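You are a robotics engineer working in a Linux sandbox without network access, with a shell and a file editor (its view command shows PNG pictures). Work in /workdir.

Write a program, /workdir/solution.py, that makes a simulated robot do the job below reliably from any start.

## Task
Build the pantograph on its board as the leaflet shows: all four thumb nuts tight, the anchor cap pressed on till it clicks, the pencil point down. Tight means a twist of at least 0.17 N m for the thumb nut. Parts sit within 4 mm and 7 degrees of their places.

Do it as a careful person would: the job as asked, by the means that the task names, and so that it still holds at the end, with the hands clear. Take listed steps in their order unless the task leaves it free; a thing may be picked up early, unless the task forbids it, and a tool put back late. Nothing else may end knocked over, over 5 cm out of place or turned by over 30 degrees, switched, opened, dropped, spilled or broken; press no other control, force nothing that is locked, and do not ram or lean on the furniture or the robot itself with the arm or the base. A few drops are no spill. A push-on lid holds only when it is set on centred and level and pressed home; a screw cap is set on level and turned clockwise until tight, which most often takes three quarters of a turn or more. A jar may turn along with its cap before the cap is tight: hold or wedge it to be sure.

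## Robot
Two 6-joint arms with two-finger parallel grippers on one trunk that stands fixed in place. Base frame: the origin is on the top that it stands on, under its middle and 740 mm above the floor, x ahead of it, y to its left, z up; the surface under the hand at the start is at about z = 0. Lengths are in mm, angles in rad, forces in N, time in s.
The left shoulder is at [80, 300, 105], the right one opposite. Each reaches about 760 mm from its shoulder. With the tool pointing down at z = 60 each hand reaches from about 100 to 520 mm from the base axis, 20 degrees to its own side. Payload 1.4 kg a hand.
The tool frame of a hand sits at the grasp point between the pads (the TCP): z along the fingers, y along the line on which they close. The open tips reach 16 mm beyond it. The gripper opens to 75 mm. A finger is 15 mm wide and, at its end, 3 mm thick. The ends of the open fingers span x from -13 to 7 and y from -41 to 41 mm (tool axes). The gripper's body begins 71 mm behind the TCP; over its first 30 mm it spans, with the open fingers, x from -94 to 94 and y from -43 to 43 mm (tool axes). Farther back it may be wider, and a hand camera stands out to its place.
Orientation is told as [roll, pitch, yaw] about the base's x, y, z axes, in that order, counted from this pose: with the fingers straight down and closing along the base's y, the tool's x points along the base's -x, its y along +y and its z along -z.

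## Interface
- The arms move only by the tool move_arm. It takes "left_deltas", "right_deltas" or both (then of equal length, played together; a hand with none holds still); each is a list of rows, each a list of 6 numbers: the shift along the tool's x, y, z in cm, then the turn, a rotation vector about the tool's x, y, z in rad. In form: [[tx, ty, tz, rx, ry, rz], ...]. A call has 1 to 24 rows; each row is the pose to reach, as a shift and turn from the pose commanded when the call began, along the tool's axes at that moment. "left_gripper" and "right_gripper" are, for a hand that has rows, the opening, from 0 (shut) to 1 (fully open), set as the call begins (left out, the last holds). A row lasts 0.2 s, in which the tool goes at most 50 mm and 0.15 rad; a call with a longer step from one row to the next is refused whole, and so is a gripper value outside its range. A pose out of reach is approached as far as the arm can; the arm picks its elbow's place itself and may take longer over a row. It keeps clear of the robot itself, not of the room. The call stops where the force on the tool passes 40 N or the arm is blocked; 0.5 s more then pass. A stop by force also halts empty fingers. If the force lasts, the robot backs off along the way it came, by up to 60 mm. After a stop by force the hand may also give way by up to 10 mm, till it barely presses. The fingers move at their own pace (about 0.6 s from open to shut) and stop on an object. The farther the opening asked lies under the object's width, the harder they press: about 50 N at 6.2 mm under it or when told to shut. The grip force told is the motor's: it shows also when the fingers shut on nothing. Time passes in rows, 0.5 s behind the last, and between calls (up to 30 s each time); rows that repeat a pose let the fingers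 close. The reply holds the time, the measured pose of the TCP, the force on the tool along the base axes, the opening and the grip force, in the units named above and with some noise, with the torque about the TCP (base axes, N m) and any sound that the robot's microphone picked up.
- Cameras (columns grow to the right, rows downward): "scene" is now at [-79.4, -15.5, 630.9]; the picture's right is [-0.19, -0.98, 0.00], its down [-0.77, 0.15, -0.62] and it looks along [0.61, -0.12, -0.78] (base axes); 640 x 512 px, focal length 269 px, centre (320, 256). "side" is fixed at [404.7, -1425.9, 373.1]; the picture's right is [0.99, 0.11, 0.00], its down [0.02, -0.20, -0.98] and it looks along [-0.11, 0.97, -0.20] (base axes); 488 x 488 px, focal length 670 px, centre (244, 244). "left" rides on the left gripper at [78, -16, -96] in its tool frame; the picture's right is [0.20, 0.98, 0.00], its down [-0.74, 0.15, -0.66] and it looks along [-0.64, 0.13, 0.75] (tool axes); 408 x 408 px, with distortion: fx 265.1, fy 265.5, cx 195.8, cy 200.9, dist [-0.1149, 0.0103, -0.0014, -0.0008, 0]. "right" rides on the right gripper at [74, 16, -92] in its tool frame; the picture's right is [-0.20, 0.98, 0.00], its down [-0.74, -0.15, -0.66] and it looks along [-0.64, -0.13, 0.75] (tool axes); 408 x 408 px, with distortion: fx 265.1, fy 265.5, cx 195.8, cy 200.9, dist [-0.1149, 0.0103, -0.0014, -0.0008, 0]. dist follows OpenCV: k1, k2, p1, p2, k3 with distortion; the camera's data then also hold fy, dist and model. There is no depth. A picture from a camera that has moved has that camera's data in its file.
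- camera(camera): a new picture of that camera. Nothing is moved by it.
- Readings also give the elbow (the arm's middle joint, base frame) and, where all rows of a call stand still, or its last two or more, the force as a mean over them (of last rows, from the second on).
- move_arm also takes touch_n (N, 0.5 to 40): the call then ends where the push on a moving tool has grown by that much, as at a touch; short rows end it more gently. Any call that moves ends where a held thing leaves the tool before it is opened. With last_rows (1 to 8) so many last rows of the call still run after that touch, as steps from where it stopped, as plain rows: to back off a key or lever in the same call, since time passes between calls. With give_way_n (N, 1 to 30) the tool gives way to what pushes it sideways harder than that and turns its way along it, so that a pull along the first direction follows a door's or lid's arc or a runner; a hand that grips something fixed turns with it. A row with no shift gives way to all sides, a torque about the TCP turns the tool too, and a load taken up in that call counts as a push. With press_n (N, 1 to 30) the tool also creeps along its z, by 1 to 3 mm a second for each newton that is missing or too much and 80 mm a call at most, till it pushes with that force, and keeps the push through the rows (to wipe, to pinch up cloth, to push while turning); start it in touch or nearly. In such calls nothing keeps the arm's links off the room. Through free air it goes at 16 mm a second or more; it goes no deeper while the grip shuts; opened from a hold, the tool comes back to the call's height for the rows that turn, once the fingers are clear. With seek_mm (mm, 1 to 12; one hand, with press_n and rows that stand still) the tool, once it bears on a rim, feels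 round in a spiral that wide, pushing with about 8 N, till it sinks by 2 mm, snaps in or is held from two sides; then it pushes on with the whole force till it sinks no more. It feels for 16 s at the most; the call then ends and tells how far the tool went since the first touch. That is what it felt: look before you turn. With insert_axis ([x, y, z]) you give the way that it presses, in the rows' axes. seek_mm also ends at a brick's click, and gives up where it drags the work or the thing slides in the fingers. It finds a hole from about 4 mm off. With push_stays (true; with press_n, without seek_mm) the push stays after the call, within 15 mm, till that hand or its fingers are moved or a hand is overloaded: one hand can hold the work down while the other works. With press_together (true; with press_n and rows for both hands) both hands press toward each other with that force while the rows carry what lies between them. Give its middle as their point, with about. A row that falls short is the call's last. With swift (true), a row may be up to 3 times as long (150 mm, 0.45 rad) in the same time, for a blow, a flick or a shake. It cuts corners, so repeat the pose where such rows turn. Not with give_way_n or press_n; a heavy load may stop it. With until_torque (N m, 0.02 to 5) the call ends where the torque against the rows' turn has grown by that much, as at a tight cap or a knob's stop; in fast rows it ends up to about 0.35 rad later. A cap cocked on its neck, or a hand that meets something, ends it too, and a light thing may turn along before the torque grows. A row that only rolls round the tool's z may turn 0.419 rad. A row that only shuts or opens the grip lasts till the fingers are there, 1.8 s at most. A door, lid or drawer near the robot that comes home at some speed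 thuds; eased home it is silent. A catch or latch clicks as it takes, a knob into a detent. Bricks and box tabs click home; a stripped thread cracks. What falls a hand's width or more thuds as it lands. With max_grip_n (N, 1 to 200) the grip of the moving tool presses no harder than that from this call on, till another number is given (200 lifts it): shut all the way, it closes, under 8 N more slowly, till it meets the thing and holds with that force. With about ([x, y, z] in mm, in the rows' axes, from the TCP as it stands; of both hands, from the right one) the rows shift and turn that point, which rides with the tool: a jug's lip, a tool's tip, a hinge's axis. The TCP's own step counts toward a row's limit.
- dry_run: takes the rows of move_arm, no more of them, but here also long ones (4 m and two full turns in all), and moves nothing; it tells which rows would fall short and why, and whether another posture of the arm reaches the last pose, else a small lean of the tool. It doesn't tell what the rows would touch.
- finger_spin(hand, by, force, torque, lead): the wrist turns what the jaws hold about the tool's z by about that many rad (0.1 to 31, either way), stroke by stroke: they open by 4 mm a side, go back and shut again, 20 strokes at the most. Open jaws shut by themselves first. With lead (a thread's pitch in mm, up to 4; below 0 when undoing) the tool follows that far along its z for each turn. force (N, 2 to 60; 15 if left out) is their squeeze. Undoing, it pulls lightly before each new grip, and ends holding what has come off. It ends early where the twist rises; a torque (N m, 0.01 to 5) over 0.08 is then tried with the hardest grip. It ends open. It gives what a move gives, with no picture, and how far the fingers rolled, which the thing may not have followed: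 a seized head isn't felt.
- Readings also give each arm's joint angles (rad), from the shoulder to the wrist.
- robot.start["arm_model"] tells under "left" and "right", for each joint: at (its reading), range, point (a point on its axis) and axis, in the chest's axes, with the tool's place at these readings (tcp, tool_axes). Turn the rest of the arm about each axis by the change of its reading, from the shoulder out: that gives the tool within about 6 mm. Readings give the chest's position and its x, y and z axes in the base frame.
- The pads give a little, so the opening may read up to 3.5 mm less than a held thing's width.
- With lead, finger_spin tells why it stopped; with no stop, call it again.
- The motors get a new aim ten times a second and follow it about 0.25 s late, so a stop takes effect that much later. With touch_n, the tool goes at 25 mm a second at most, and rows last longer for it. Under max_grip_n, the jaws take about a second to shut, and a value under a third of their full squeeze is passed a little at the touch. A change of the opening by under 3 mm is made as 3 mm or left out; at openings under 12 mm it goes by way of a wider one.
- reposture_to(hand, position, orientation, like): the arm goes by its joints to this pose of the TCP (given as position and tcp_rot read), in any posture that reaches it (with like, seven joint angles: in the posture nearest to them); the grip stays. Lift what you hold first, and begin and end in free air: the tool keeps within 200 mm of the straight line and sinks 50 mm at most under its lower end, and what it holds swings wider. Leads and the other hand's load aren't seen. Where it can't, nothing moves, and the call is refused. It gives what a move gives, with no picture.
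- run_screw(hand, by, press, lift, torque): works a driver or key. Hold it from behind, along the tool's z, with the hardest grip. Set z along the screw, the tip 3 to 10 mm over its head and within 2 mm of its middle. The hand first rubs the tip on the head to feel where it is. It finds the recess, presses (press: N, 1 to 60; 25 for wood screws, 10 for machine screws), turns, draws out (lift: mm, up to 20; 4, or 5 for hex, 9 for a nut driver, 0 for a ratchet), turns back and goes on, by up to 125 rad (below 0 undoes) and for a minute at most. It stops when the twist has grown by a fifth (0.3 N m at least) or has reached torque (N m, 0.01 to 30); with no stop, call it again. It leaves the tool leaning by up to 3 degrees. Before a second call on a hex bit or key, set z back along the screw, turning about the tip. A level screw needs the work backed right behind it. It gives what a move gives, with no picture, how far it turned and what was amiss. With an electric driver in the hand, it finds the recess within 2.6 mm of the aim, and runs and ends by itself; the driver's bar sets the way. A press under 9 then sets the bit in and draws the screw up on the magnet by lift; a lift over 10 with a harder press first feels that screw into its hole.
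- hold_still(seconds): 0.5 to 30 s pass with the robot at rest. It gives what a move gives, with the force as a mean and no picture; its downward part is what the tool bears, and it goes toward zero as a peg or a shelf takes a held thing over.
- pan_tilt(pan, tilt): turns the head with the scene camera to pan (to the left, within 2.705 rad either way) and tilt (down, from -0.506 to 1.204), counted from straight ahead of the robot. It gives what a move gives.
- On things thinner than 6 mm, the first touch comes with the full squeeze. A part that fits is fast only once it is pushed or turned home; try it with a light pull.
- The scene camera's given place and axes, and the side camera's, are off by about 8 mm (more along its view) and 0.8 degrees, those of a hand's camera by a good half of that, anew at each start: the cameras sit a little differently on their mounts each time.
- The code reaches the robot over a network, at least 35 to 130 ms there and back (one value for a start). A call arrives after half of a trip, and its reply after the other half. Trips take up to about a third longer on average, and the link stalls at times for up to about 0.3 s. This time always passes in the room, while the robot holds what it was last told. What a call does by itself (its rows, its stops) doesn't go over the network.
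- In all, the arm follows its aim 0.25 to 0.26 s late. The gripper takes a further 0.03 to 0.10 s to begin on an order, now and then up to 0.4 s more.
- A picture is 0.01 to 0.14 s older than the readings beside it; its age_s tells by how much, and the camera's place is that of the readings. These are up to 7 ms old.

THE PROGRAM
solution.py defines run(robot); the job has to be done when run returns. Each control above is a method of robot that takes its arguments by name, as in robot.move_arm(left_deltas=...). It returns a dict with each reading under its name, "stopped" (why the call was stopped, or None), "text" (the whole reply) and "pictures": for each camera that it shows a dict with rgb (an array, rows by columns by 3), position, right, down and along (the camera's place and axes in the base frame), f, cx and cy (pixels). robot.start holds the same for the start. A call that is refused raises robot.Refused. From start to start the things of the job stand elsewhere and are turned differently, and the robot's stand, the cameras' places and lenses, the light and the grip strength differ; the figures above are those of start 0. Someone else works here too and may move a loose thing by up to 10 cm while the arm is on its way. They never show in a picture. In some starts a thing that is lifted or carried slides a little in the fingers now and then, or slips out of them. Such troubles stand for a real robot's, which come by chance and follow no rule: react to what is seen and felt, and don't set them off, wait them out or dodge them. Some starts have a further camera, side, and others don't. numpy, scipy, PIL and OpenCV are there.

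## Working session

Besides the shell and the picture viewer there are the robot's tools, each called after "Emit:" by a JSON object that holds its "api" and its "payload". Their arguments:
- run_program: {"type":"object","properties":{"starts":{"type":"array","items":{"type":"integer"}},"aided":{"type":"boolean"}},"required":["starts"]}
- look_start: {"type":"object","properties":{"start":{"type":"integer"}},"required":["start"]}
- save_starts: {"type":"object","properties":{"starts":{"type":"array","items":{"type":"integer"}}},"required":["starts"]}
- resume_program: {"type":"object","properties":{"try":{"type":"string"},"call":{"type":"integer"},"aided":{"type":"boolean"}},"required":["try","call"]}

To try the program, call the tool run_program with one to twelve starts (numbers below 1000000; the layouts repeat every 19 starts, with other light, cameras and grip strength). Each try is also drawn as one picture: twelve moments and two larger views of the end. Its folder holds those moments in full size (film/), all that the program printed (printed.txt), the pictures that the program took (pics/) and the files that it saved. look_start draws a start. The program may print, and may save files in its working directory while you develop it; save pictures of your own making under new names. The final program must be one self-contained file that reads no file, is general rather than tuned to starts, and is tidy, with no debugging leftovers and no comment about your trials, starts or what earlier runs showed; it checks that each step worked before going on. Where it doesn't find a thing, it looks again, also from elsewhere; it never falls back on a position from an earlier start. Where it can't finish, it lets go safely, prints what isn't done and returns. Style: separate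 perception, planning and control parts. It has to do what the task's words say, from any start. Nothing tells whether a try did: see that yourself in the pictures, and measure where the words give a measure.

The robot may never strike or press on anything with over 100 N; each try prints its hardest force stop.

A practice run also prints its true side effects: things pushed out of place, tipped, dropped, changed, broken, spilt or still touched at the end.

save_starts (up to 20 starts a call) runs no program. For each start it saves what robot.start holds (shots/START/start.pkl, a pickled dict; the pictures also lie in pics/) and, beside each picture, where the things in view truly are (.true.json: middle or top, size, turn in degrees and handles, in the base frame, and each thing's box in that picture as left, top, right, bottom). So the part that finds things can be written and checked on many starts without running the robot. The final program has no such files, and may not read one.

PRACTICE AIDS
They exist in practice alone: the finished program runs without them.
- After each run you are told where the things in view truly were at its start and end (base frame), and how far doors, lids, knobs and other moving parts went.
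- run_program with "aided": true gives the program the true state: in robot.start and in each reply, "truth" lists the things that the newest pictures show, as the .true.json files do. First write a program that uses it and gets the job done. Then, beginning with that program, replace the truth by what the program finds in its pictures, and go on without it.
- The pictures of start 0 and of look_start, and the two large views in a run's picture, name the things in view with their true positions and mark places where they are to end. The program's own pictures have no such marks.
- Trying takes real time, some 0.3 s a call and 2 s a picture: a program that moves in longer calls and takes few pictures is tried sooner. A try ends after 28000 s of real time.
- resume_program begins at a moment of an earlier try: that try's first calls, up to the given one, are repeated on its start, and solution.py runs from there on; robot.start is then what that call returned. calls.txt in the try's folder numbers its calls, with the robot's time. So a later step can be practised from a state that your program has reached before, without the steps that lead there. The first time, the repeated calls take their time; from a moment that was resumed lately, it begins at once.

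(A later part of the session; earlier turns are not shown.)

```bash
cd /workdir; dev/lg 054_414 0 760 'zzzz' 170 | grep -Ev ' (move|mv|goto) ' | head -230
```

```text
 16.3 c8 found pencil 1.38 (([ 441.59, -236.14, 4. ]), (3.4278772669429496e-05))
 16.3 c8 found socket bar 0.67 (([393.48, 476.01, 26. ]), (0.0))
 16.3 c8 found plain long bar 0.87 (([450.5 , 483.45, 26. ]), (0.0))
 16.3 c8 found short bar 0.87 (([281.91, 461.14, 26. ]), (0.0))
 16.3 c8 found short bar 0.83 (([338.94, 468.57, 26. ]), (0.0))
 16.3 c8 found tracer pivot 0.70 (([ 364.92, -286.52, 12.9 ]), (0.0))
 16.3 c8 found black pivot 0.47 (([ 367.44, -228.72, 12.9 ]), (0.0))
 16.3 c8 found black pivot 0.34 (([ 380. , -118.12, 12.9 ]), (0.0))
 16.3 c8 found black pivot 0.09 (([400.29, 629.02, -0.1 ]), (0.0))
 16.3 c8 found thumb nut 0.90 (([ 268.52, -229.05, 18. ]), (0.0))
 16.3 c8 found thumb nut 0.88 (([323.29, -89.63, 18. ]), (0.0))
 16.3 c8 found thumb nut 0.86 (([ 445.28, -149.39, 18. ]), (0.0))
 16.3 c8 found thumb nut 0.38 (([ 494.58, -197.4 , 0. ]), (0.0))
 16.3 c8 found anchor cap 0.83 (([ 243.56, -320.74, 0. ]), (0.0))
 16.3 c8 look 8 s: board 134 q0.99 d6.0/27; bar_board 88 q0.86 d12.9/5; pivot_board 90 q0.83 d9.6/28; leaflet 97 q0.97 d8.7/120; leaflet 97 q0.97 d8.7/119; leaflet 97 q0.
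 27.3 c10 found black pivot -0.16 (([ 490.57, -245.72, -0.1 ]), (0.0))
 27.3 c10 look 10 s: board 150 q0.99 d2.8/2; bar_board 30 q0.77 d2.6/4; pivot_board 86 q0.85 d0.9/2
 30.1 c12 found black pivot 0.09 (([339.02, 656.62, -0.1 ]), (0.0))
 30.1 c12 look 12 s: board 150 q0.95 d0.4/1; bar_board 61 q0.97 d0.4/1; pivot_board 85 q0.87 d0.7/1
 36.4 c14 look 14 l: finger 76 q0.91 d4.7/1; finger 80 q0.81 d3.3/4; board 161 q0.98 d16.5/61
 43.3 c17 look 17 l: finger 74 q0.88 d0.1/2; finger 75 q0.89 d0.2/1; board 160 q0.99 d1.9/6
 43.3 c17 found black pivot 0.00 False
 65.8 c22 look 22 r: finger 74 q0.81 d7.6/1; finger 77 q0.85 d1.5/5; pivot_board 76 q0.96 d9.5/45
 71.1 c24 look 24 r: finger 75 q0.83 d0.1/2; finger 81 q0.85 d0.2/2; pivot_board 81 q0.98 d2.4/7
 71.1 c24 found black pivot 0.47 (([ 433.23, -610.77, -0.1 ]), (0.0))
 71.1 c24 CHECKPOINT 24 cpu 16
 74.8 c26 look 26 r: finger 80 q0.84 d0.1/1; finger 81 q0.85 d0.1/1; pivot_board 53 q0.98 d1.2/4
 74.8 c26 guesses 12 False 1.02 S0 z13 [((0.94), 0.87)] | 1.02 S0 z13 [((0.93), 0.87)] | 1.00 S0 z13 [((0.9), 0.87)] | 0.97 S0 z18 [((0.87), 0.83)]
 82.8 c28 look 28 r: finger 80 q0.82 d0.1/1; finger 77 q0.64 d0.1/1; pivot_board 86 q0.99 d0.4/4
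 82.8 c28 guesses 12 False 0.96 S1 z13 [((0.94), 0.87), ((0.77), 0.8)] | 0.96 S0 z13 [((0.93), 0.87), ((0.76), 0.8)] | 0.96 S1 z13 [((0.9), 0.87), ((0.79), 0.79)] | 0.90 
 82.8 c28 ADOPTED black pivot true-est [0.3 0.7] low 13.0/13.0 tilt 0/0
 82.8 c28 PLAN black pivot cost 6.4 take 0.3 direct 9.2 right relay grip [ 0. 0. 36.] lean -0 q [ 0.2 0.36 0.13 -0.48 0.02 -0.23] [ 1.35 0.47 0.02 -0.48 0.03 0.26]
 89.8 c30 look 30 r: black_pivot 30 q0.75 d0.1/7; finger 58 q0.95 d0.2/4; finger 81 q0.85 d0.1/0; pivot_board 62 q0.98 d0.7/1
 89.8 c30 drift 0.0
 92.2 c32 look 32 r: black_pivot 29 q0.89 d0.2/9; finger 60 q0.95 d0.1/3; finger 81 q0.85 d0.1/0; pivot_board 42 q0.95 d0.4/1; black_pivot 31 q0.86 d0.3/9
 92.2 c32 drift 0.1
 94.4 c34 look 34 r: pivot_board 30 q0.97 d0.4/1; black_pivot 25 q0.83 d0.1/3
 94.4 c35 look 35 r: pivot_board 30 q0.97 d0.1/0; black_pivot 25 q0.87 d0.1/2
 94.4 c35 before grip true-est [0.3 0.7] low 13.0/12.9 tilt 0/0 aside [0. 0. 0.] left [-0.46 -0.21 -0.3 ]
 97.0 c37 gripped 5.1 54.3
 97.0 c37 in hand [-0.56 -0.24 -0.32 -0.35 0.76 0.47]
 99.0 c39 look 39 r: pivot_board 43 q0.95 d0.5/2; black_pivot 28 q0.97 d0.7/48
 99.0 c39 grip check [ 0.49 0.01 0.24 -0.41 -5.49 -44.88] true-est [-0.5 0.8] low 32.0/32.3 tilt 0/0
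 106.6 c42 look 42 r: board 41 q0.98 d4.2/3; black_pivot 28 q0.93 d0.3/20
 106.6 c42 grip check [ 0.11 0.01 0.22 -0.82 -1.1 20.57] true-est [0.3 1.1] low 26.0/26.5 tilt 0/1
 110.3 c44 set down true-est [0.5 0.5] low 0.0/0.5 tilt 1/0
 114.2 c47 CHECKPOINT 47 cpu 25
 116.3 c49 look 49 r: board 22 q0.79 d0.8/5
 116.3 c49 guesses 12 False 1.04 S0 z-0 [((0.96), 0.88)] | 1.04 S0 z-0 [((0.96), 0.88)] | 1.03 S0 z-0 [((0.95), 0.87)] | 0.93 u126 z-3 [((0.94), 0.91)]
 123.6 c51 look 51 r: 
 123.6 c51 guesses 12 False 0.99 S0 z-0 [((0.96), 0.88), ((0.97), 0.7)] | 0.99 S0 z-0 [((0.96), 0.88), ((0.97), 0.7)] | 0.99 S0 z-0 [((0.95), 0.87), ((0.97), 0.69)] | 0.8
 123.6 c51 ADOPTED black pivot true-est [0.4 0.8] low 0.0/-0.0 tilt 0/0
 123.6 c51 PLAN black pivot cost 0.7 take 0.3 direct 0.7 left final grip [ 0. 0. 36.] lean -0 q [-1.21 0.28 0.29 -0.52 -0.02 0.19] [-0.33 0.37 0.13 -0.44 -0.02 -0.08]
 151.7 c59 look 59 l: black_pivot 31 q0.97 d0.1/14; finger 76 q0.86 d0.1/1; finger 61 q0.98 d0.2/3; board 79 q0.88 d4.8/6
 151.7 c59 drift 0.4
 154.0 c61 look 61 l: black_pivot 33 q0.95 d0.5/6; finger 75 q0.89 d0.2/1; finger 61 q0.98 d0.2/2; board 50 q0.94 d0.9/3; black_pivot 31 q0.97 d0.6/4
 154.0 c61 drift 0.5
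 156.2 c63 look 63 l: finger 80 q0.65 d0.2/1; finger 60 q0.90 d0.2/2; board 31 q0.90 d0.6/2; black_pivot 23 q0.83 d0.3/5
 156.2 c64 look 64 l: finger 79 q0.65 d0.2/1; finger 59 q0.92 d0.1/2; board 31 q0.90 d0.2/0; black_pivot 23 q0.88 d0.2/2
 156.2 c64 before grip true-est [1.2 0.7] low 0.0/-0.2 tilt 0/0 aside [0. 0. 0.] left [-0.41 -0.65 -0.2 ]
 158.9 c66 gripped 5.1 53.8
 158.9 c66 in hand [-0.38 -0.45 -0.39 -0.87 3.67 -2.17]
 160.9 c68 look 68 l: board 58 q0.97 d1.2/3; black_pivot 29 q0.93 d0.7/15
 160.9 c68 grip check [ 0.27 0.05 0.15 0.23 -5.92 13.27] true-est [1.1 1.7] low 20.0/20.0 tilt 0/1
 165.7 c71 look 71 l: board 126 q0.99 d2.7/5; black_pivot 28 q0.86 d0.2/9
 165.7 c71 grip check [ 0.26 0.04 -0.18 -0.58 -5.54 -0.73] true-est [-0.4 0.3] low 52.0/51.9 tilt 1/0
 167.9 c73 look 73 l: board 114 q0.97 d0.5/2
 167.9 c73 offset [-0.4 -0.37 18.62 -0.1 -2.66 -1.39] true-est [-0.4 -0.2] low 30.0/29.7 tilt 0/0
 167.9 c73 line up [ 2.79 -0.75 0. -9.91 -27.64 1.15]
 169.5 c74 line up [-0.23 0.46 0. -1.14 -6.11 1.18]
 170.7 c76 look 76 l: board 114 q0.98 d0.5/1
 170.7 c76 offset [ 2.69 -0.11 18.06 0.84 -23.53 -1.25] true-est [-0.2 -0.2] low 29.0/29.0 tilt 1/1
 170.7 c76 line up [-0.28 0.37 0. -1.29 -6.23 1.02]
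 173.3 c77 sunk 1.5 None
 173.3 c78 look 78 l: board 85 q0.99 d0.6/2
 173.3 c78 offset [ 0.1 0.05 0.27 -2.27 30.19 -0.96] true-est [ 0.7 -0.2] low 11.0/11.1 tilt 2/2
 177.4 c82 look 82 l: board 119 q0.99 d0.7/1; black_pivot 25 q0.93 d0.5/11
 177.4 c82 SEATED black pivot [-0.33 -0.07 -0.04 -5.59 -6.39 4.72] true-est [ 0.4 -0.5] low 11.0/11.0 tilt 0/0
 177.4 c82 CHECKPOINT 82 cpu 31
 177.4 c82 DONE pivot in the left pocket 0
 177.4 c82 CHECKPOINT 82 cpu 31
 193.6 c87 look 87 r: pivot_board 49 q0.96 d0.6/1; board 75 q0.91 d1.5/3
 193.6 c87 guesses 12 False 0.89 S0 z13 [((0.75), 0.79)] | 0.88 S0 z13 [((0.73), 0.79)] | 0.87 S0 z13 [((0.7), 0.79)] | 0.86 S0 z18 [((0.75), 0.74)]
 201.1 c89 look 89 r: pivot_board 45 q0.87 d1.0/1; board 20 q0.95 d0.5/2
 201.1 c89 guesses 12 False 0.96 S0 z12 [((0.75), 0.79), ((0.94), 0.87)] | 0.95 S0 z12 [((0.73), 0.79), ((0.93), 0.87)] | 0.94 S1 z12 [((0.7), 0.79), ((0.93), 0.87)] | 0.
 201.1 c89 ADOPTED black pivot true-est [ 0.7 -1.5] low 13.0/13.0 tilt 0/0
 201.1 c89 PLAN black pivot cost 4.7 take 2.1 direct 4.7 left final grip [-3.45 -3.45 37.26] lean -17 q [-0.9 0.83 -0.62 -0.58 -0.02 0.01] [-0.38 0.33 0.19 -0.86 -0.14 -0
 219.1 c94 look 94 l: black_pivot 31 q0.93 d0.5/5; board 20 q0.95 d2.0/6; pivot_board 53 q0.94 d1.5/2
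 219.1 c94 drift 0.1
 221.4 c96 look 96 l: black_pivot 31 q0.94 d0.2/3; board 20 q0.95 d0.6/2; pivot_board 44 q0.90 d0.9/3; black_pivot 31 q0.88 d0.3/2
 221.4 c96 drift 0.2
 223.5 c98 look 98 l: pivot_board 42 q0.91 d0.3/1; board 12 q0.92 d0.3/0; black_pivot 29 q0.89 d0.3/5
 226.1 c101 look 101 l: pivot_board 41 q0.93 d0.3/1; board 11 q0.92 d0.2/0; black_pivot 30 q0.90 d0.2/3
 226.1 c101 before grip true-est [ 0.9 -1.1] low 13.0/13.1 tilt 0/0 aside [0. 0. 0.] left [1.01 0.28 0.91]
 228.6 c103 gripped 4.9 53.9
 228.6 c103 in hand [ 1.05 0.32 0.98 -1.06 0.2 1.94]
 230.8 c105 look 105 l: pivot_board 42 q0.97 d0.5/1; board 14 q0.93 d0.2/1; black_pivot 37 q0.87 d1.2/13
 230.8 c105 grip check [ 0.32 0.47 0.71 6.5 -6.32 2.18] true-est [1. 0.1] low 35.0/35.2 tilt 0/1
 235.8 c108 look 108 l: board 45 q0.98 d1.1/3; black_pivot 37 q0.89 d0.5/10
 235.8 c108 grip check [ 0.01 0.1 0.11 3.95 -1.4 -6.76] true-est [-0.1 0.4] low 50.0/51.1 tilt 1/0
 238.2 c110 look 110 l: board 43 q0.95 d0.3/1; pivot_board 20 q0.78 d0.7/2
 238.2 c110 offset [-0.66 -0.25 19.51 2.3 2.08 -0.31] true-est [-0.4 -0.2] low 30.0/30.6 tilt 1/0
 238.2 c110 line up [ 2.18 -1.53 0. -12.73 -22.76 0.1 ]
 239.8 c111 line up [ 0.38 0.06 0. -4.16 -8.49 1.65]
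 241.0 c113 look 113 l: board 44 q0.98 d0.3/1; pivot_board 20 q0.81 d0.5/1
 241.0 c113 offset [ 1.19 1.13 17.69 11.08 -5.75 -0.99] true-est [ 0.1 -0.5] low 28.0/28.7 tilt 0/1
 241.0 c113 line up [ 0.32 0.34 0. -3.9 -8.85 0.8 ]
 243.5 c114 sunk 1.5 None
 243.5 c115 look 115 l: board 38 q0.97 d0.2/1; pivot_board 14 q0.74 d0.3/1
 243.5 c115 offset [ -0.1 0.29 0.7 -19.49 14.46 1.06] true-est [-0.2 -0.6] low 11.0/11.6 tilt 2/1
 247.6 c119 look 119 l: board 46 q0.98 d0.2/0; black_pivot 22 q0.91 d0.1/5
 247.6 c119 SEATED black pivot [ 0.01 -0.07 -0.01 -1.14 -3.92 1.11] true-est [ 0.3 -0.6] low 11.0/11.0 tilt 0/0
 247.6 c119 CHECKPOINT 119 cpu 39
 247.6 c119 DONE pivot in the top pocket 0
 247.6 c119 CHECKPOINT 119 cpu 39
 260.4 c124 look 124 r: 
 265.9 c126 look 126 r: 
 268.9 c128 look 128 r: 
 274.3 c130 look 130 r: 
 277.4 c132 look 132 r: 
 284.0 c135 look 135 r: 
 293.4 c139 found black pivot 0.09 (([395.4 , 623.95, -0.1 ]), (0.0))
 293.4 c139 found thumb nut 0.27 (([ 489.68, -202.5 , 0. ]), (0.0))
 293.4 c139 look 139 s: board 149 q0.97 d0.6/1; bar_board 61 q0.89 d0.4/1; pivot_board 84 q0.85 d0.1/0
 295.8 c141 found black pivot 0.00 False
 295.8 c141 look 141 s: board 149 q0.99 d0.1/0; bar_board 30 q0.75 d0.6/1; pivot_board 85 q0.87 d0.2/0
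 298.3 c143 found black pivot 0.08 (([341.61, 654.09, -0.1 ]), (0.0))
 298.3 c143 look 143 s: board 150 q0.99 d0.2/0; bar_board 61 q0.96 d0.1/0; pivot_board 85 q0.88 d0.2/0
 307.1 c146 look 146 r: pivot_board 50 q0.98 d0.7/2; board 35 q0.82 d0.6/1
 312.5 c148 look 148 r: pivot_board 72 q0.97 d0.4/2
 316.2 c150 look 150 r: board 73 q0.99 d0.9/2; pivot_board 38 q0.89 d0.5/2
 321.2 c152 look 152 r: pivot_board 39 q0.97 d1.1/2; board 73 q0.96 d0.1/0
 323.6 c154 look 154 r: pivot_board 37 q0.97 d0.6/2; board 73 q0.97 d0.6/1
 323.6 c154 guesses 12 False 0.55 u31 z0 [((0.65), 0.45)] | 0.54 S90 z0 [((0.46), 0.5)] | 0.51 u63 z-0 [((0.45), 0.56)] | 0.50 u112 z3 [((0.44), 0.56)]
 330.4 c156 look 156 r: board 83 q0.99 d1.0/3; pivot_board 36 q0.90 d0.2/1
 330.4 c156 guesses 12 False 0.38 S90 z0 [((0.41), 0.46), ((0.0), 0.4)] | 0.22 S90 z0 [((0.46), 0.5), ((0.0), -0.32)] | 0.16 S90 z0 [((0.33), 0.49), ((0.0), -0.41)] | 0.1
 337.0 c159 look 159 r: pivot_board 38 q0.97 d0.3/1
 344.2 c162 look 162 r: pivot_board 29 q0.87 d0.1/1
 347.4 c164 look 164 r: pivot_board 45 q0.95 d0.3/1
 347.4 c164 guesses 12 False 0.58 u41 z-0 [((0.7), 0.45)] | 0.56 S90 z0 [((0.48), 0.52)] | 0.52 u120 z-1 [((0.55), 0.49)] | 0.51 S90 z0 [((0.41), 0.49)]
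 354.7 c166 look 166 r: pivot_board 37 q0.97 d0.5/1
 354.7 c166 guesses 12 False 0.06 S90 z0 [((0.48), 0.52), ((0.0), -1.0)] | 0.04 S0 z-0 [((0.22), 0.45), ((0.02), -1.0)] | 0.04 u41 z-1 [((0.7), 0.45), ((0.01), -1.0)] | 0
 358.6 c168 look 168 r: pivot_board 27 q0.96 d1.8/6; board 19 q0.85 d0.5/1
 365.9 c170 look 170 r: pivot_board 20 q0.95 d0.2/1
 369.1 c172 look 172 r: pivot_board 31 q0.97 d0.8/2; board 62 q0.96 d0.6/1
 369.1 c172 guesses 12 False 0.59 S90 z0 [((0.57), 0.49)] | 0.58 u34 z0 [((0.75), 0.41)] | 0.57 u52 z1 [((0.68), 0.46)] | 0.56 S90 z0 [((0.48), 0.53)]
 376.0 c174 look 174 r: board 58 q0.94 d0.3/1; pivot_board 46 q0.93 d0.2/1
 376.0 c174 guesses 12 False 0.42 S90 z0 [((0.57), 0.49), ((0.0), 0.4)] | 0.41 S90 z0 [((0.48), 0.53), ((0.0), 0.4)] | 0.41 S90 z0 [((0.48), 0.53), ((0.0), 0.4)] | 0.41 S
 383.8 c177 look 177 r: 
 388.9 c179 look 179 r: 
 392.8 c181 look 181 r: 
 397.9 c183 look 183 r: 
 401.7 c185 look 185 r: 
 408.9 c188 look 188 r: 
 418.5 c192 look 192 r: pivot_board 22 q0.91 d0.2/1; board 123 q0.79 d0.5/1
 423.9 c194 look 194 r: board 114 q0.92 d0.6/1; pivot_board 11 q0.81 d0.1/0
 426.7 c196 look 196 r: board 67 q0.99 d0.3/1; pivot_board 15 q0.74 d0.1/0
 432.2 c198 look 198 r: pivot_board 23 q0.96 d0.4/2; board 106 q0.87 d0.5/1
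 434.9 c200 look 200 r: pivot_board 30 q0.97 d0.6/1; board 100 q0.80 d0.1/0
 434.9 c200 guesses 12 False 0.77 S0 z0 [((0.74), 0.56)] | 0.76 S0 z0 [((0.72), 0.56)] | 0.71 S90 z0 [((0.79), 0.51)] | 0.71 S90 z0 [((0.78), 0.51)]
 443.8 c203 look 203 r: board 44 q0.98 d0.4/1; pivot_board 22 q0.92 d0.1/0
 443.8 c203 guesses 11 False 0.57 S90 z-1 [((0.64), 0.52), ((0.49), 0.4)] | 0.55 S90 z0 [((0.78), 0.44), ((0.36), 0.4)] | 0.49 S90 z0 [((0.79), 0.51), ((0.0), 0.4)] | 0.4
 443.8 c203 ADOPTED black pivot true-est [-46.4 152.6] low 11.0/0.0 tilt 0/90
 443.8 c203 SETBACK the black pivot can be neither taken nor moved
 470.8 c207 look 207 r: !black_pivot 19 q0.15 d1.8/253; pivot_board 15 q0.94 d0.6/2; board 30 q0.94 d0.4/1
 470.8 c207 guesses 12 False 0.54 S90 z0 [((0.38), 0.58)] | 0.53 S90 z0 [((0.38), 0.57)] | 0.52 S90 z0 [((0.35), 0.57)] | 0.50 S90 z0 [((0.31), 0.58)]
 477.6 c209 look 209 r: pivot_board 24 q0.96 d0.5/1; board 64 q0.76 d0.4/1
 477.6 c209 guesses 12 False 0.43 u138 z-7 [((0.36), 0.58), ((0.16), 0.6)] | 0.41 u137 z-8 [((0.35), 0.6), ((0.16), 0.55)] | 0.37 u128 z-1 [((0.36), 0.54), ((0.06), 0.52)
 498.6 c215 found black pivot 0.09 (([392.88, 624. , -0.1 ]), (0.0))
 498.6 c215 look 215 s: board 149 q0.98 d0.1/0; bar_board 61 q0.90 d0.2/1; pivot_board 84 q0.89 d0.1/0
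 501.0 c217 found black pivot 0.00 False
 501.0 c217 look 217 s: board 149 q0.99 d0.0/0; bar_board 30 q0.73 d0.3/1; pivot_board 85 q0.86 d0.1/0
 503.6 c219 found black pivot 0.08 (([339.07, 654.15, -0.1 ]), (0.0))
 503.6 c219 look 219 s: board 150 q0.99 d0.1/0; bar_board 61 q0.97 d0.1/0; pivot_board 85 q0.88 d0.1/0
 512.7 c222 look 222 r: pivot_board 54 q0.98 d0.2/1; board 40 q0.84 d0.2/0
 517.9 c224 look 224 r: pivot_board 63 q0.95 d0.6/2
 520.7 c226 look 226 r: board 66 q0.99 d0.7/1; pivot_board 57 q0.90 d0.1/0
 528.2 c229 look 229 r: pivot_board 45 q0.98 d0.3/1; board 64 q0.93 d0.2/0
 531.4 c231 look 231 r: pivot_board 39 q0.97 d0.3/2; board 95 q0.96 d0.0/0
 531.4 c231 guesses 12 False 0.56 u62 z1 [((0.55), 0.58)] | 0.53 u114 z2 [((0.46), 0.6)] | 0.52 u28 z1 [((0.58), 0.46)] | 0.51 u35 z-1 [((0.51), 0.52)]
 540.5 c234 look 234 r: board 82 q0.99 d0.5/1; pivot_board 62 q0.92 d0.1/0
 540.5 c234 guesses 11 False 0.38 S90 z0 [((0.39), 0.5), ((0.0), 0.4)] | 0.38 S90 z0 [((0.38), 0.51), ((0.0), 0.4)] | 0.37 S90 z0 [((0.35), 0.49), ((0.0), 0.4)] | 0.04 u6
 547.4 c237 look 237 r: pivot_board 44 q0.98 d0.4/1
 557.0 c241 look 241 r: pivot_board 40 q0.90 d0.3/1
 559.7 c243 look 243 r: pivot_board 28 q0.93 d0.4/1
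 559.7 c243 guesses 12 False 0.55 S90 z-0 [((0.55), 0.43)] | 0.53 S90 z-0 [((0.51), 0.43)] | 0.49 S90 z-0 [((0.45), 0.41)] | 0.47 S90 z0 [((0.58), 0.23)]
 566.5 c245 look 245 r: pivot_board 41 q0.95 d0.2/1
 566.5 c245 guesses 12 False 0.06 S90 z-0 [((0.55), 0.43), ((0.0), -1.0)] | 0.04 S90 z-0 [((0.51), 0.43), ((0.0), -1.0)] | 0.03 S0 z-0 [((0.27), 0.37), ((0.0), -1.0)] | 0
 575.1 c248 look 248 r: pivot_board 18 q0.84 d1.7/3; board 96 q0.86 d1.3/2
 575.1 c248 guesses 12 False 0.14 S90 z20 [((0.0), 0.16)] | 0.14 S0 z20 [((0.0), 0.04)] | 0.14 S0 z20 [((0.0), 0.03)] | 0.13 S0 z20 [((0.0), 0.02)]
 586.9 c252 look 252 r: pivot_board 20 q0.95 d0.6/2; board 119 q0.99 d0.4/1
 586.9 c252 guesses 12 False -0.12 S0 z20 [((0.0), 0.04), ((0.0), -1.0)] | -0.12 S0 z20 [((0.0), 0.03), ((0.0), -1.0)] | -0.12 S0 z20 [((0.0), 0.02), ((0.0), -1.0)] | -0.
 592.0 c254 look 254 r: pivot_board 11 q0.91 d0.3/1
 600.5 c257 look 257 r: pivot_board 24 q0.96 d1.2/3; board 19 q0.86 d0.2/0
 603.7 c259 look 259 r: board 67 q0.91 d0.4/1; pivot_board 47 q0.82 d0.2/1
 608.8 c261 look 261 r: pivot_board 29 q0.97 d0.2/1; board 81 q0.98 d0.4/1
 611.9 c263 look 263 r: pivot_board 29 q0.97 d0.4/1; board 109 q0.96 d0.4/1
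 611.9 c263 guesses 12 False 0.75 S90 z0 [((0.84), 0.54)] | 0.68 S90 z-0 [((0.62), 0.62)] | 0.68 S90 z0 [((0.67), 0.58)] | 0.65 S90 z0 [((0.56), 0.62)]
 619.5 c265 look 265 r: pivot_board 44 q0.98 d0.6/1; board 88 q0.85 d0.3/0
 619.5 c265 guesses 12 False 0.69 S90 z1 [((0.84), 0.54), ((0.55), 0.6)] | 0.65 S90 z-0 [((0.62), 0.62), ((0.56), 0.58)] | 0.65 S90 z-0 [((0.56), 0.62), ((0.58), 0.59)] |
 619.5 c265 ADOPTED black pivot true-est [160.8 177.8] low 11.0/-0.0 tilt 0/90
 619.5 c265 SETBACK the black pivot can be neither taken nor moved
 651.9 c269 look 269 r: black_pivot 18 q0.58 d1.1/138; pivot_board 18 q0.95 d0.5/1; board 108 q0.83 d0.6/1
 651.9 c269 guesses 12 False 0.69 S0 z-0 [((0.66), 0.49)] | 0.69 S0 z-0 [((0.65), 0.49)] | 0.68 S0 z-0 [((0.63), 0.49)] | 0.66 S90 z-0 [((0.71), 0.49)]
 658.5 c271 look 271 r: pivot_board 25 q0.96 d0.3/1; board 101 q0.95 d0.3/0
 658.5 c271 guesses 12 False 0.58 S90 z-1 [((0.71), 0.49), ((0.44), 0.42)] | 0.57 S90 z-1 [((0.58), 0.57), ((0.45), 0.45)] | 0.57 S90 z-1 [((0.71), 0.48), ((0.44), 0.42)]
 658.5 c271 ADOPTED black pivot true-est [131.1 188.3] low 11.0/0.0 tilt 0/90
 658.5 c271 PLAN black pivot cost 23.0 take 8.4 direct inf right relay grip [10.94 0. 32.45] lean 66 q [ 0.72 0.19 0.47 -0.9 0.36 0.94] [ 0.79 0.53 0.4 -0.24 0.58 -0.54]
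 664.2 c273 look 273 r: !black_pivot 16 q0.33 d3.8/89; pivot_board 25 q0.96 d0.2/1; board 91 q0.83 d0.4/1
 664.2 c273 drift 0.0
 666.7 c275 look 275 r: !black_pivot 17 q0.22 d1.3/282; !black_pivot 17 q0.15 d2.9/219; !black_pivot 16 q0.13 d9.9/95; pivot_board 22 q0.87 d0.4/1; board 71 q0.81 d0.2/1;
 666.7 c275 drift 0.0
 669.3 c277 look 277 r: pivot_board 20 q0.90 d0.1/0; board 52 q0.80 d0.4/1
 670.8 c279 look 279 r: pivot_board 20 q0.90 d0.1/0; board 50 q0.79 d0.3/1
 670.8 c279 before grip true-est [131.1 188.3] low 11.0/0.0 tilt 0/90 aside [-0.59 2.05 0. ] left [-0.14 0.04 0.08]
 673.2 c281 gripped 0.0 39.4
 674.4 c282 SETBACK the grip has missed
 682.1 c287 look 287 r: pivot_board 27 q0.96 d0.3/1; board 121 q0.94 d0.2/0
 682.1 c287 guesses 12 False 0.68 S90 z0 [((0.68), 0.55)] | 0.65 S90 z0 [((0.63), 0.54)] | 0.61 S90 z0 [((0.59), 0.51)] | 0.60 S90 z0 [((0.49), 0.6)]
 691.6 c290 look 290 r: board 79 q0.92 d0.4/1; pivot_board 24 q0.76 d0.1/0
 691.6 c290 guesses 12 False 0.50 S90 z-0 [((0.63), 0.54), ((0.2), 0.4)] | 0.50 S90 z-0 [((0.68), 0.55), ((0.11), 0.4)] | 0.49 S90 z-1 [((0.59), 0.51), ((0.23), 0.4)] | 0
 701.2 c294 found black pivot 0.09 (([395.47, 624. , -0.1 ]), (0.0))
 701.2 c294 look 294 s: board 149 q0.98 d0.0/0; bar_board 61 q0.88 d0.2/0; pivot_board 84 q0.88 d0.1/0
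 703.6 c296 found black pivot 0.00 False
 703.6 c296 look 296 s: board 149 q0.99 d0.0/0; bar_board 30 q0.76 d0.2/0; pivot_board 85 q0.86 d0.1/0
 706.2 c298 found black pivot 0.08 (([339.08, 654.15, -0.1 ]), (0.0))
 706.2 c298 look 298 s: board 150 q0.99 d0.1/0; bar_board 61 q0.97 d0.0/0; pivot_board 86 q0.88 d0.1/0
 715.5 c301 look 301 r: pivot_board 54 q0.98 d0.6/2; board 41 q0.84 d0.1/0
 721.1 c303 look 303 r: pivot_board 73 q0.99 d0.6/1
 725.5 c305 look 305 r: pivot_board 24 q0.96 d0.1/1; board 50 q0.80 d0.1/0
```

```bash
cd /workdir; cat src/f_bench.py
```

```text
# ======================================================================================================
# Perception: keeping track of the things on the table
# ======================================================================================================

PART_NAMES = ('pencil', 'socket bar', 'plain long bar', *['short bar'] * 2, 'tracer pivot', *['black pivot'] * 3,
              *['thumb nut'] * 4, 'anchor cap')
FACING_ROBOT = np.arange(-130, -49, 4) * DEG


class Bench:
    """The robot's two hands and all that it knows of the table. seated holds the parts that are built in, and
    astray tells that a board is no longer where it is thought to be."""

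    def __init__(self, robot):
        self.robot, self.world = robot, World()
        add = self.world.add
        self.hands = [Hand(robot, self.world, name) for name in HANDS]
        for hand, other in zip(self.hands, self.hands[::-1]):
            hand.other = other
        self.head = add('head', [], None, np.eye(4))
        self.head_camera = add('camera', [], self.head, np.eye(4), spread(6, 6, 11, 0.01, 0.01, 0.01))
        add('stand', stand_solids(), None, np.eye(4))
        self.leaflet = add('leaflet', leaflet_solids())
        self.board = add('pantograph board', board_solids())
        self.rack, self.tray = add('bar board', rack_solids()), add('pivot board', tray_solids())
        self.boards = [self.board, self.rack, self.tray]
        self.parts = [add(name, KINDS[name].solids) for name in PART_NAMES]
        self.seated, self.astray, self.view = [], False, None

    def pose(self, body):
        return self.world.pose(body)

    def middle(self, part):
        return carry(self.pose(part), part.kind.middle)

    def loose(self):
        return [part for part in self.parts if part not in self.seated + [hand.held for hand in self.hands]]

    def board_near(self, place):
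        return min(self.boards, key=lambda board: apart(place_of(board.pose), place))

    def forget(self, body):
        self.world.put(body, None, None, np.zeros((6, 6)))

    def unsettle(self, body, distance, angle):
        self.world.doubt(body, sliding(self.pose(body), distance, angle))

    def lay(self, part, pose, covariance):
        """Starts the estimate of a loose part, counted from the board that it lies on, if any."""
        under = [board for board in self.boards
                 if (np.abs(place_of(inverse(self.pose(board)) @ pose)) < board.solids[0].vertices.max(0))[:2].all()]
        parent = under[0] if under else None
        self.world.put(part, parent, inverse(self.pose(parent)) @ pose, covariance)

    def gripped(self, hand, part, grip):
        """The part is now between the jaws, which have centred it and laid their faces against it."""
        world = self.world
        world.hand_over(part, hand.model)
        hand.held = part
        say('in hand', twist_of(part.pose @ grip) * [1, 1, 1, 1e3, 1e3, 1e3])  # DEV
        axes = adjoint(grip @ shift(0, 0, 8))
        world.doubt(part, axes @ spread(0.4, 2, 0.3, 0.04, 0.01, 0.04) @ axes.T)
        world.doubt(part, spread(0, 0, 0, 0, 0, 0.2 * part.kind.is_pivot))
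        trust = np.diag([0, 1 / 0.2 ** 2, 0, 1 / 0.006 ** 2, 0, part.kind.is_bar / 0.006 ** 2])
        back = np.linalg.inv(axes)
        world.fuse(hand.model, part, inverse(grip), back.T @ trust @ back, np.zeros((6, 6)))

    # Measuring things that are about where they are thought to be

    def fit(self, body, extra=0.0, whole=False):
        """Fits a body to the newest view; extra is more doubt about its pose."""
        pose, matrix = self.world.between(self.view.camera, body)
        covariance = matrix @ self.world.covariance @ matrix.T + extra
        fit = track(self.view, body, pose, covariance, whole)
        log_fit(self.view, body, pose, covariance, fit)  # DEV
        return fit

    def measure(self, body, extra=None, least=0.0):
        """Takes a good fit into the estimate. Where the body is not where it should be, tries with extra doubt."""
        fit, camera = self.fit(body), self.view.camera
        if extra is not None and fit.expected > 12 and fit.quality < 0.7:
            first, second = self.fit(body, whole=True), self.fit(body, extra, whole=True)
            gain, rise = second.quality - first.quality, (self.pose(camera) @ (second.pose - first.pose))[2, 3]
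            fair = gain > 0.2 and second.quality > 0.72 and rise < 2
            if second.good and second.support > first.support + 6 and (fair or gain > 0.45):
                say('MOVED', body.name, twist_of(inverse(first.pose) @ second.pose) * [1, 1, 1, 1e3, 1e3, 1e3])  # DEV
                self.world.doubt(body, extra)
                floor = spread(*[0.5] * 3, *[0.003] * 3) + self.depth_doubt(body, second.pose)
                self.world.fuse(camera, body, second.seen, second.information, floor)
                fit = self.fit(body)
        if fit.good and fit.quality > least:
            floor = spread(*[0.05] * 3, *[2e-4] * 3) if body in self.boards else spread(*[0.2] * 3, *[0.005] * 3)
            self.world.fuse(camera, body, fit.seen, fit.information, floor + self.depth_doubt(body, fit.pose))
        return fit

    def depth_doubt(self, body, pose):
        """A part's size in the picture tells little of its distance, as glare and shade shift its edges by a pixel."""
        ray = place_of(inverse(pose)) - body.solids[0].middle
        error = np.r_[ray * np.linalg.norm(ray) / (self.view.focal[0] * body.solids[0].radius), 0, 0, 0]
        return np.outer(error, error) * (body.name in KINDS)

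    def look(self, hand, part=None, extra=None):
        """Takes a picture with the hand's camera, measures the boards and what is built, and gives the part's fit."""
        reply = self.robot.camera(camera=hand.name)
        hand.listen(reply)
        view = self.view = View(self.world, hand.camera, reply['pictures'][hand.name])
        if hand.held is None and hand.width > 12 and hand.finger_looks < 6:
            hand.finger_looks += 1
            for finger in hand.fingers:
                self.measure(finger)
            view.mask_fingers()

        def distance(body):
            return np.linalg.norm(place_of(view.pose_of(body)))

        for board in sorted(self.boards, key=distance):
            if distance(board) < 420:
                self.follow_board(board)
        for other in self.seated:
            if other is not part and distance(other) < 240:
                self.measure(other)
        fit = part and self.measure(part, extra)
        log_look(self, hand)  # DEV
        return fit

    def follow_board(self, board):
        for distance, angle in ((6, 0.04), (20, 0.08)):
            fit = self.measure(board, sliding(self.pose(board), distance, angle))
            if fit.support > 0.3 * fit.expected - 5:
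                return
        if not self.astray:
            self.astray = True
            raise Setback(f'the {board.name} is no longer where it was')

    # Finding things

    def survey(self, pan=0.0):
        """Takes a picture from the head, and finds in it the boards and parts that are not where they were."""
        self.robot.pan_tilt(pan=pan, tilt=1.0)
        picture = self.robot.camera(camera='scene')['pictures']['scene']
        self.head.pose = camera_pose(picture)
        self.view = View(self.world, self.head_camera, picture)
        self.find_boards()
        if all(board.known for board in self.boards):
            self.find_parts()
        log_look(self, None)  # DEV

    def find_boards(self):
        view, lost = self.view, [board for board in self.boards if not (board.known and self.measure(board).good)]
        if not lost:
            return
        colours = Colours(view)

        def matches(board, woods, top, count):
            found = sightings(view, colours.evidence(*woods), board.solids[0].vertices, top, FACING_ROBOT, 6, count)
            return [pose @ shift(0, 0, -top) for score, pose in found if score > 0.25]

        walnut, pine = matches(self.board, ['walnut'], BOARD_TOP, 1), matches(self.rack, ['pine', 'beech'], PINE_TOP, 2)
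        if self.rack.known:
            pine.sort(key=lambda pose: apart(place_of(pose), place_of(self.rack.pose)))
        else:
            beech, back = colours.evidence('beech'), inverse(self.pose(view.camera))
            pine.sort(key=lambda pose: -beech[view.silhouette([(self.rack.solids[0], back @ pose)], 0)].mean())
        for board, pose in [*zip([self.board], walnut), *zip([self.rack, self.tray], pine if len(pine) == 2 else [])]:
            if board in lost:
                self.world.put(board, None, pose, sliding(pose, 7, 0.04))
                self.measure(board)
        if self.board.known and not self.leaflet.known:
            pose = self.board.pose @ shift(25, 160, 0)
            self.world.put(self.leaflet, None, pose, spread(40, 22, 0.1, 1e-3, 1e-3, 0.06))
            fit = max((self.fit(self.leaflet) for _ in range(4)), key=lambda fit: fit.support)
            self.leaflet.pose = self.pose(view.camera) @ fit.pose if fit.quality > 0.3 else pose

    def find_parts(self, but=None):
        """Forgets the loose parts that the newest view does not show in their places, and seeks those that are lost."""
        colours, loose = Colours(self.view), [part for part in self.loose() if part is not but]
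        terrain = Terrain(self.world, loose)
        for part in loose:
            if part.known and self.credit(part, colours.unexplained(part), self.pose(part)) < 0.1:
                self.forget(part)
        for part in loose:
            if not part.known:
                self.find(part, colours.unexplained(part), terrain)

    def find(self, part, evidence, terrain):
        """Lays a part, in its usual way, where it best fits the newest view; a place far from its board counts less."""
        def nearness(pose):
            return np.interp(apart(place_of(pose), self.home(part)), (350, 600), (1, 0.15))

        poses = [pose for _, sighting in part_sightings(self.view, evidence, part, 3)
                 for pose, _ in self.ways_to_lie(terrain, part, sighting, 2 if part.name == 'socket bar' else 1)]
        ways = [(np.nan_to_num(self.credit(part, evidence, pose)) * nearness(pose), pose) for pose in poses]
        ways += [(max(0.4, 3 * np.nan_to_num(self.credit(part, evidence, pose), nan=1)), pose)
                 for pose in self.in_tube(part)]
        best, pose = max(ways, key=lambda way: way[0], default=(0, None))
        say('found', part.name, '%.2f' % best, pose is not None and (place_of(pose), tilt_of(pose) / DEG))  # DEV
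        if best > 0.15:
            self.lay(part, pose, sliding(pose, 4, 0.05))

    def credit(self, part, evidence, pose):
        """How plausible the newest view makes a pose of the part."""
        return plausibility(self.view, evidence, part, inverse(self.pose(self.view.camera)) @ pose)

    def home(self, part):
        return place_of((self.rack if part.kind.is_bar else self.tray).pose)

    def shows(self, part, least=0.2):
        """Whether the newest view has the part's colours where the part should be, or cannot tell."""
        return not likeness(self.view, Colours(self.view).unexplained(part), part, self.view.pose_of(part)) < least

    def in_tube(self, part):
        return [self.pose(self.tray) @ shift(*TUBE_SITE, TUBE_FLOOR)] if part.name == 'pencil' else []

    def ways_to_lie(self, terrain, part, sighting, most=None):
        eye = place_of(self.pose(self.view.camera))
        return [(pose, steady) for attitude, steady in attitudes(part.kind, yaw_of(sighting))[:most]
                for pose in resting_poses(terrain, part.kind, eye, sighting, attitude)]

    def sight(self, part, place):
        """Where the newest view shows something like the part, as near to a place as may be."""
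        evidence = Colours(self.view).unexplained(part)
        found = part_sightings(self.view, evidence, part, 4)
        found += [(1.0, shift(0, 0, TUBE_TOP) @ pose) for pose in self.in_tube(part)
                  if self.credit(part, evidence, pose) > 0.2]
        return max(found, key=lambda pair: pair[0] - apart(place_of(pair[1]), place) / 80, default=(0, None))[1]

    def guesses(self, part, sighting):
        """The ways that the part may lie at a sighting."""
        near = self.board_near(place_of(sighting))
        ways = self.ways_to_lie(Terrain(self.world, self.loose()), part, sighting)
        ways += [(pose, False) for pose in self.in_tube(part) if apart(place_of(pose), place_of(sighting)) < 70]
        self.lay(part, sighting, sliding(sighting, 4, 0.05))
        return [Guess(self.world, part, near, pose, steady) for pose, steady in ways]

    def weed(self, guesses, count):
        """Tests guesses against the newest view and keeps the best."""
        evidence = Colours(self.view).unexplained(guesses[0].part) if guesses else None
        in_view = [guess for guess in guesses if guess.test(self.view, evidence)]
        return sorted(in_view, key=lambda guess: -guess.score)[:count]

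    def adopt(self, guess):
        """Takes a guess as right; another part that was thought to be there is not."""
        part, pose = guess.part, self.pose(guess.near) @ guess.settled()
        self.lay(part, pose, guess.doubt(pose))
        self.measure(part, least=0.7)
        for other in self.loose():
            if other is not part and other.known and apart(self.middle(other), self.middle(part)) < 17:
                self.forget(other)
```

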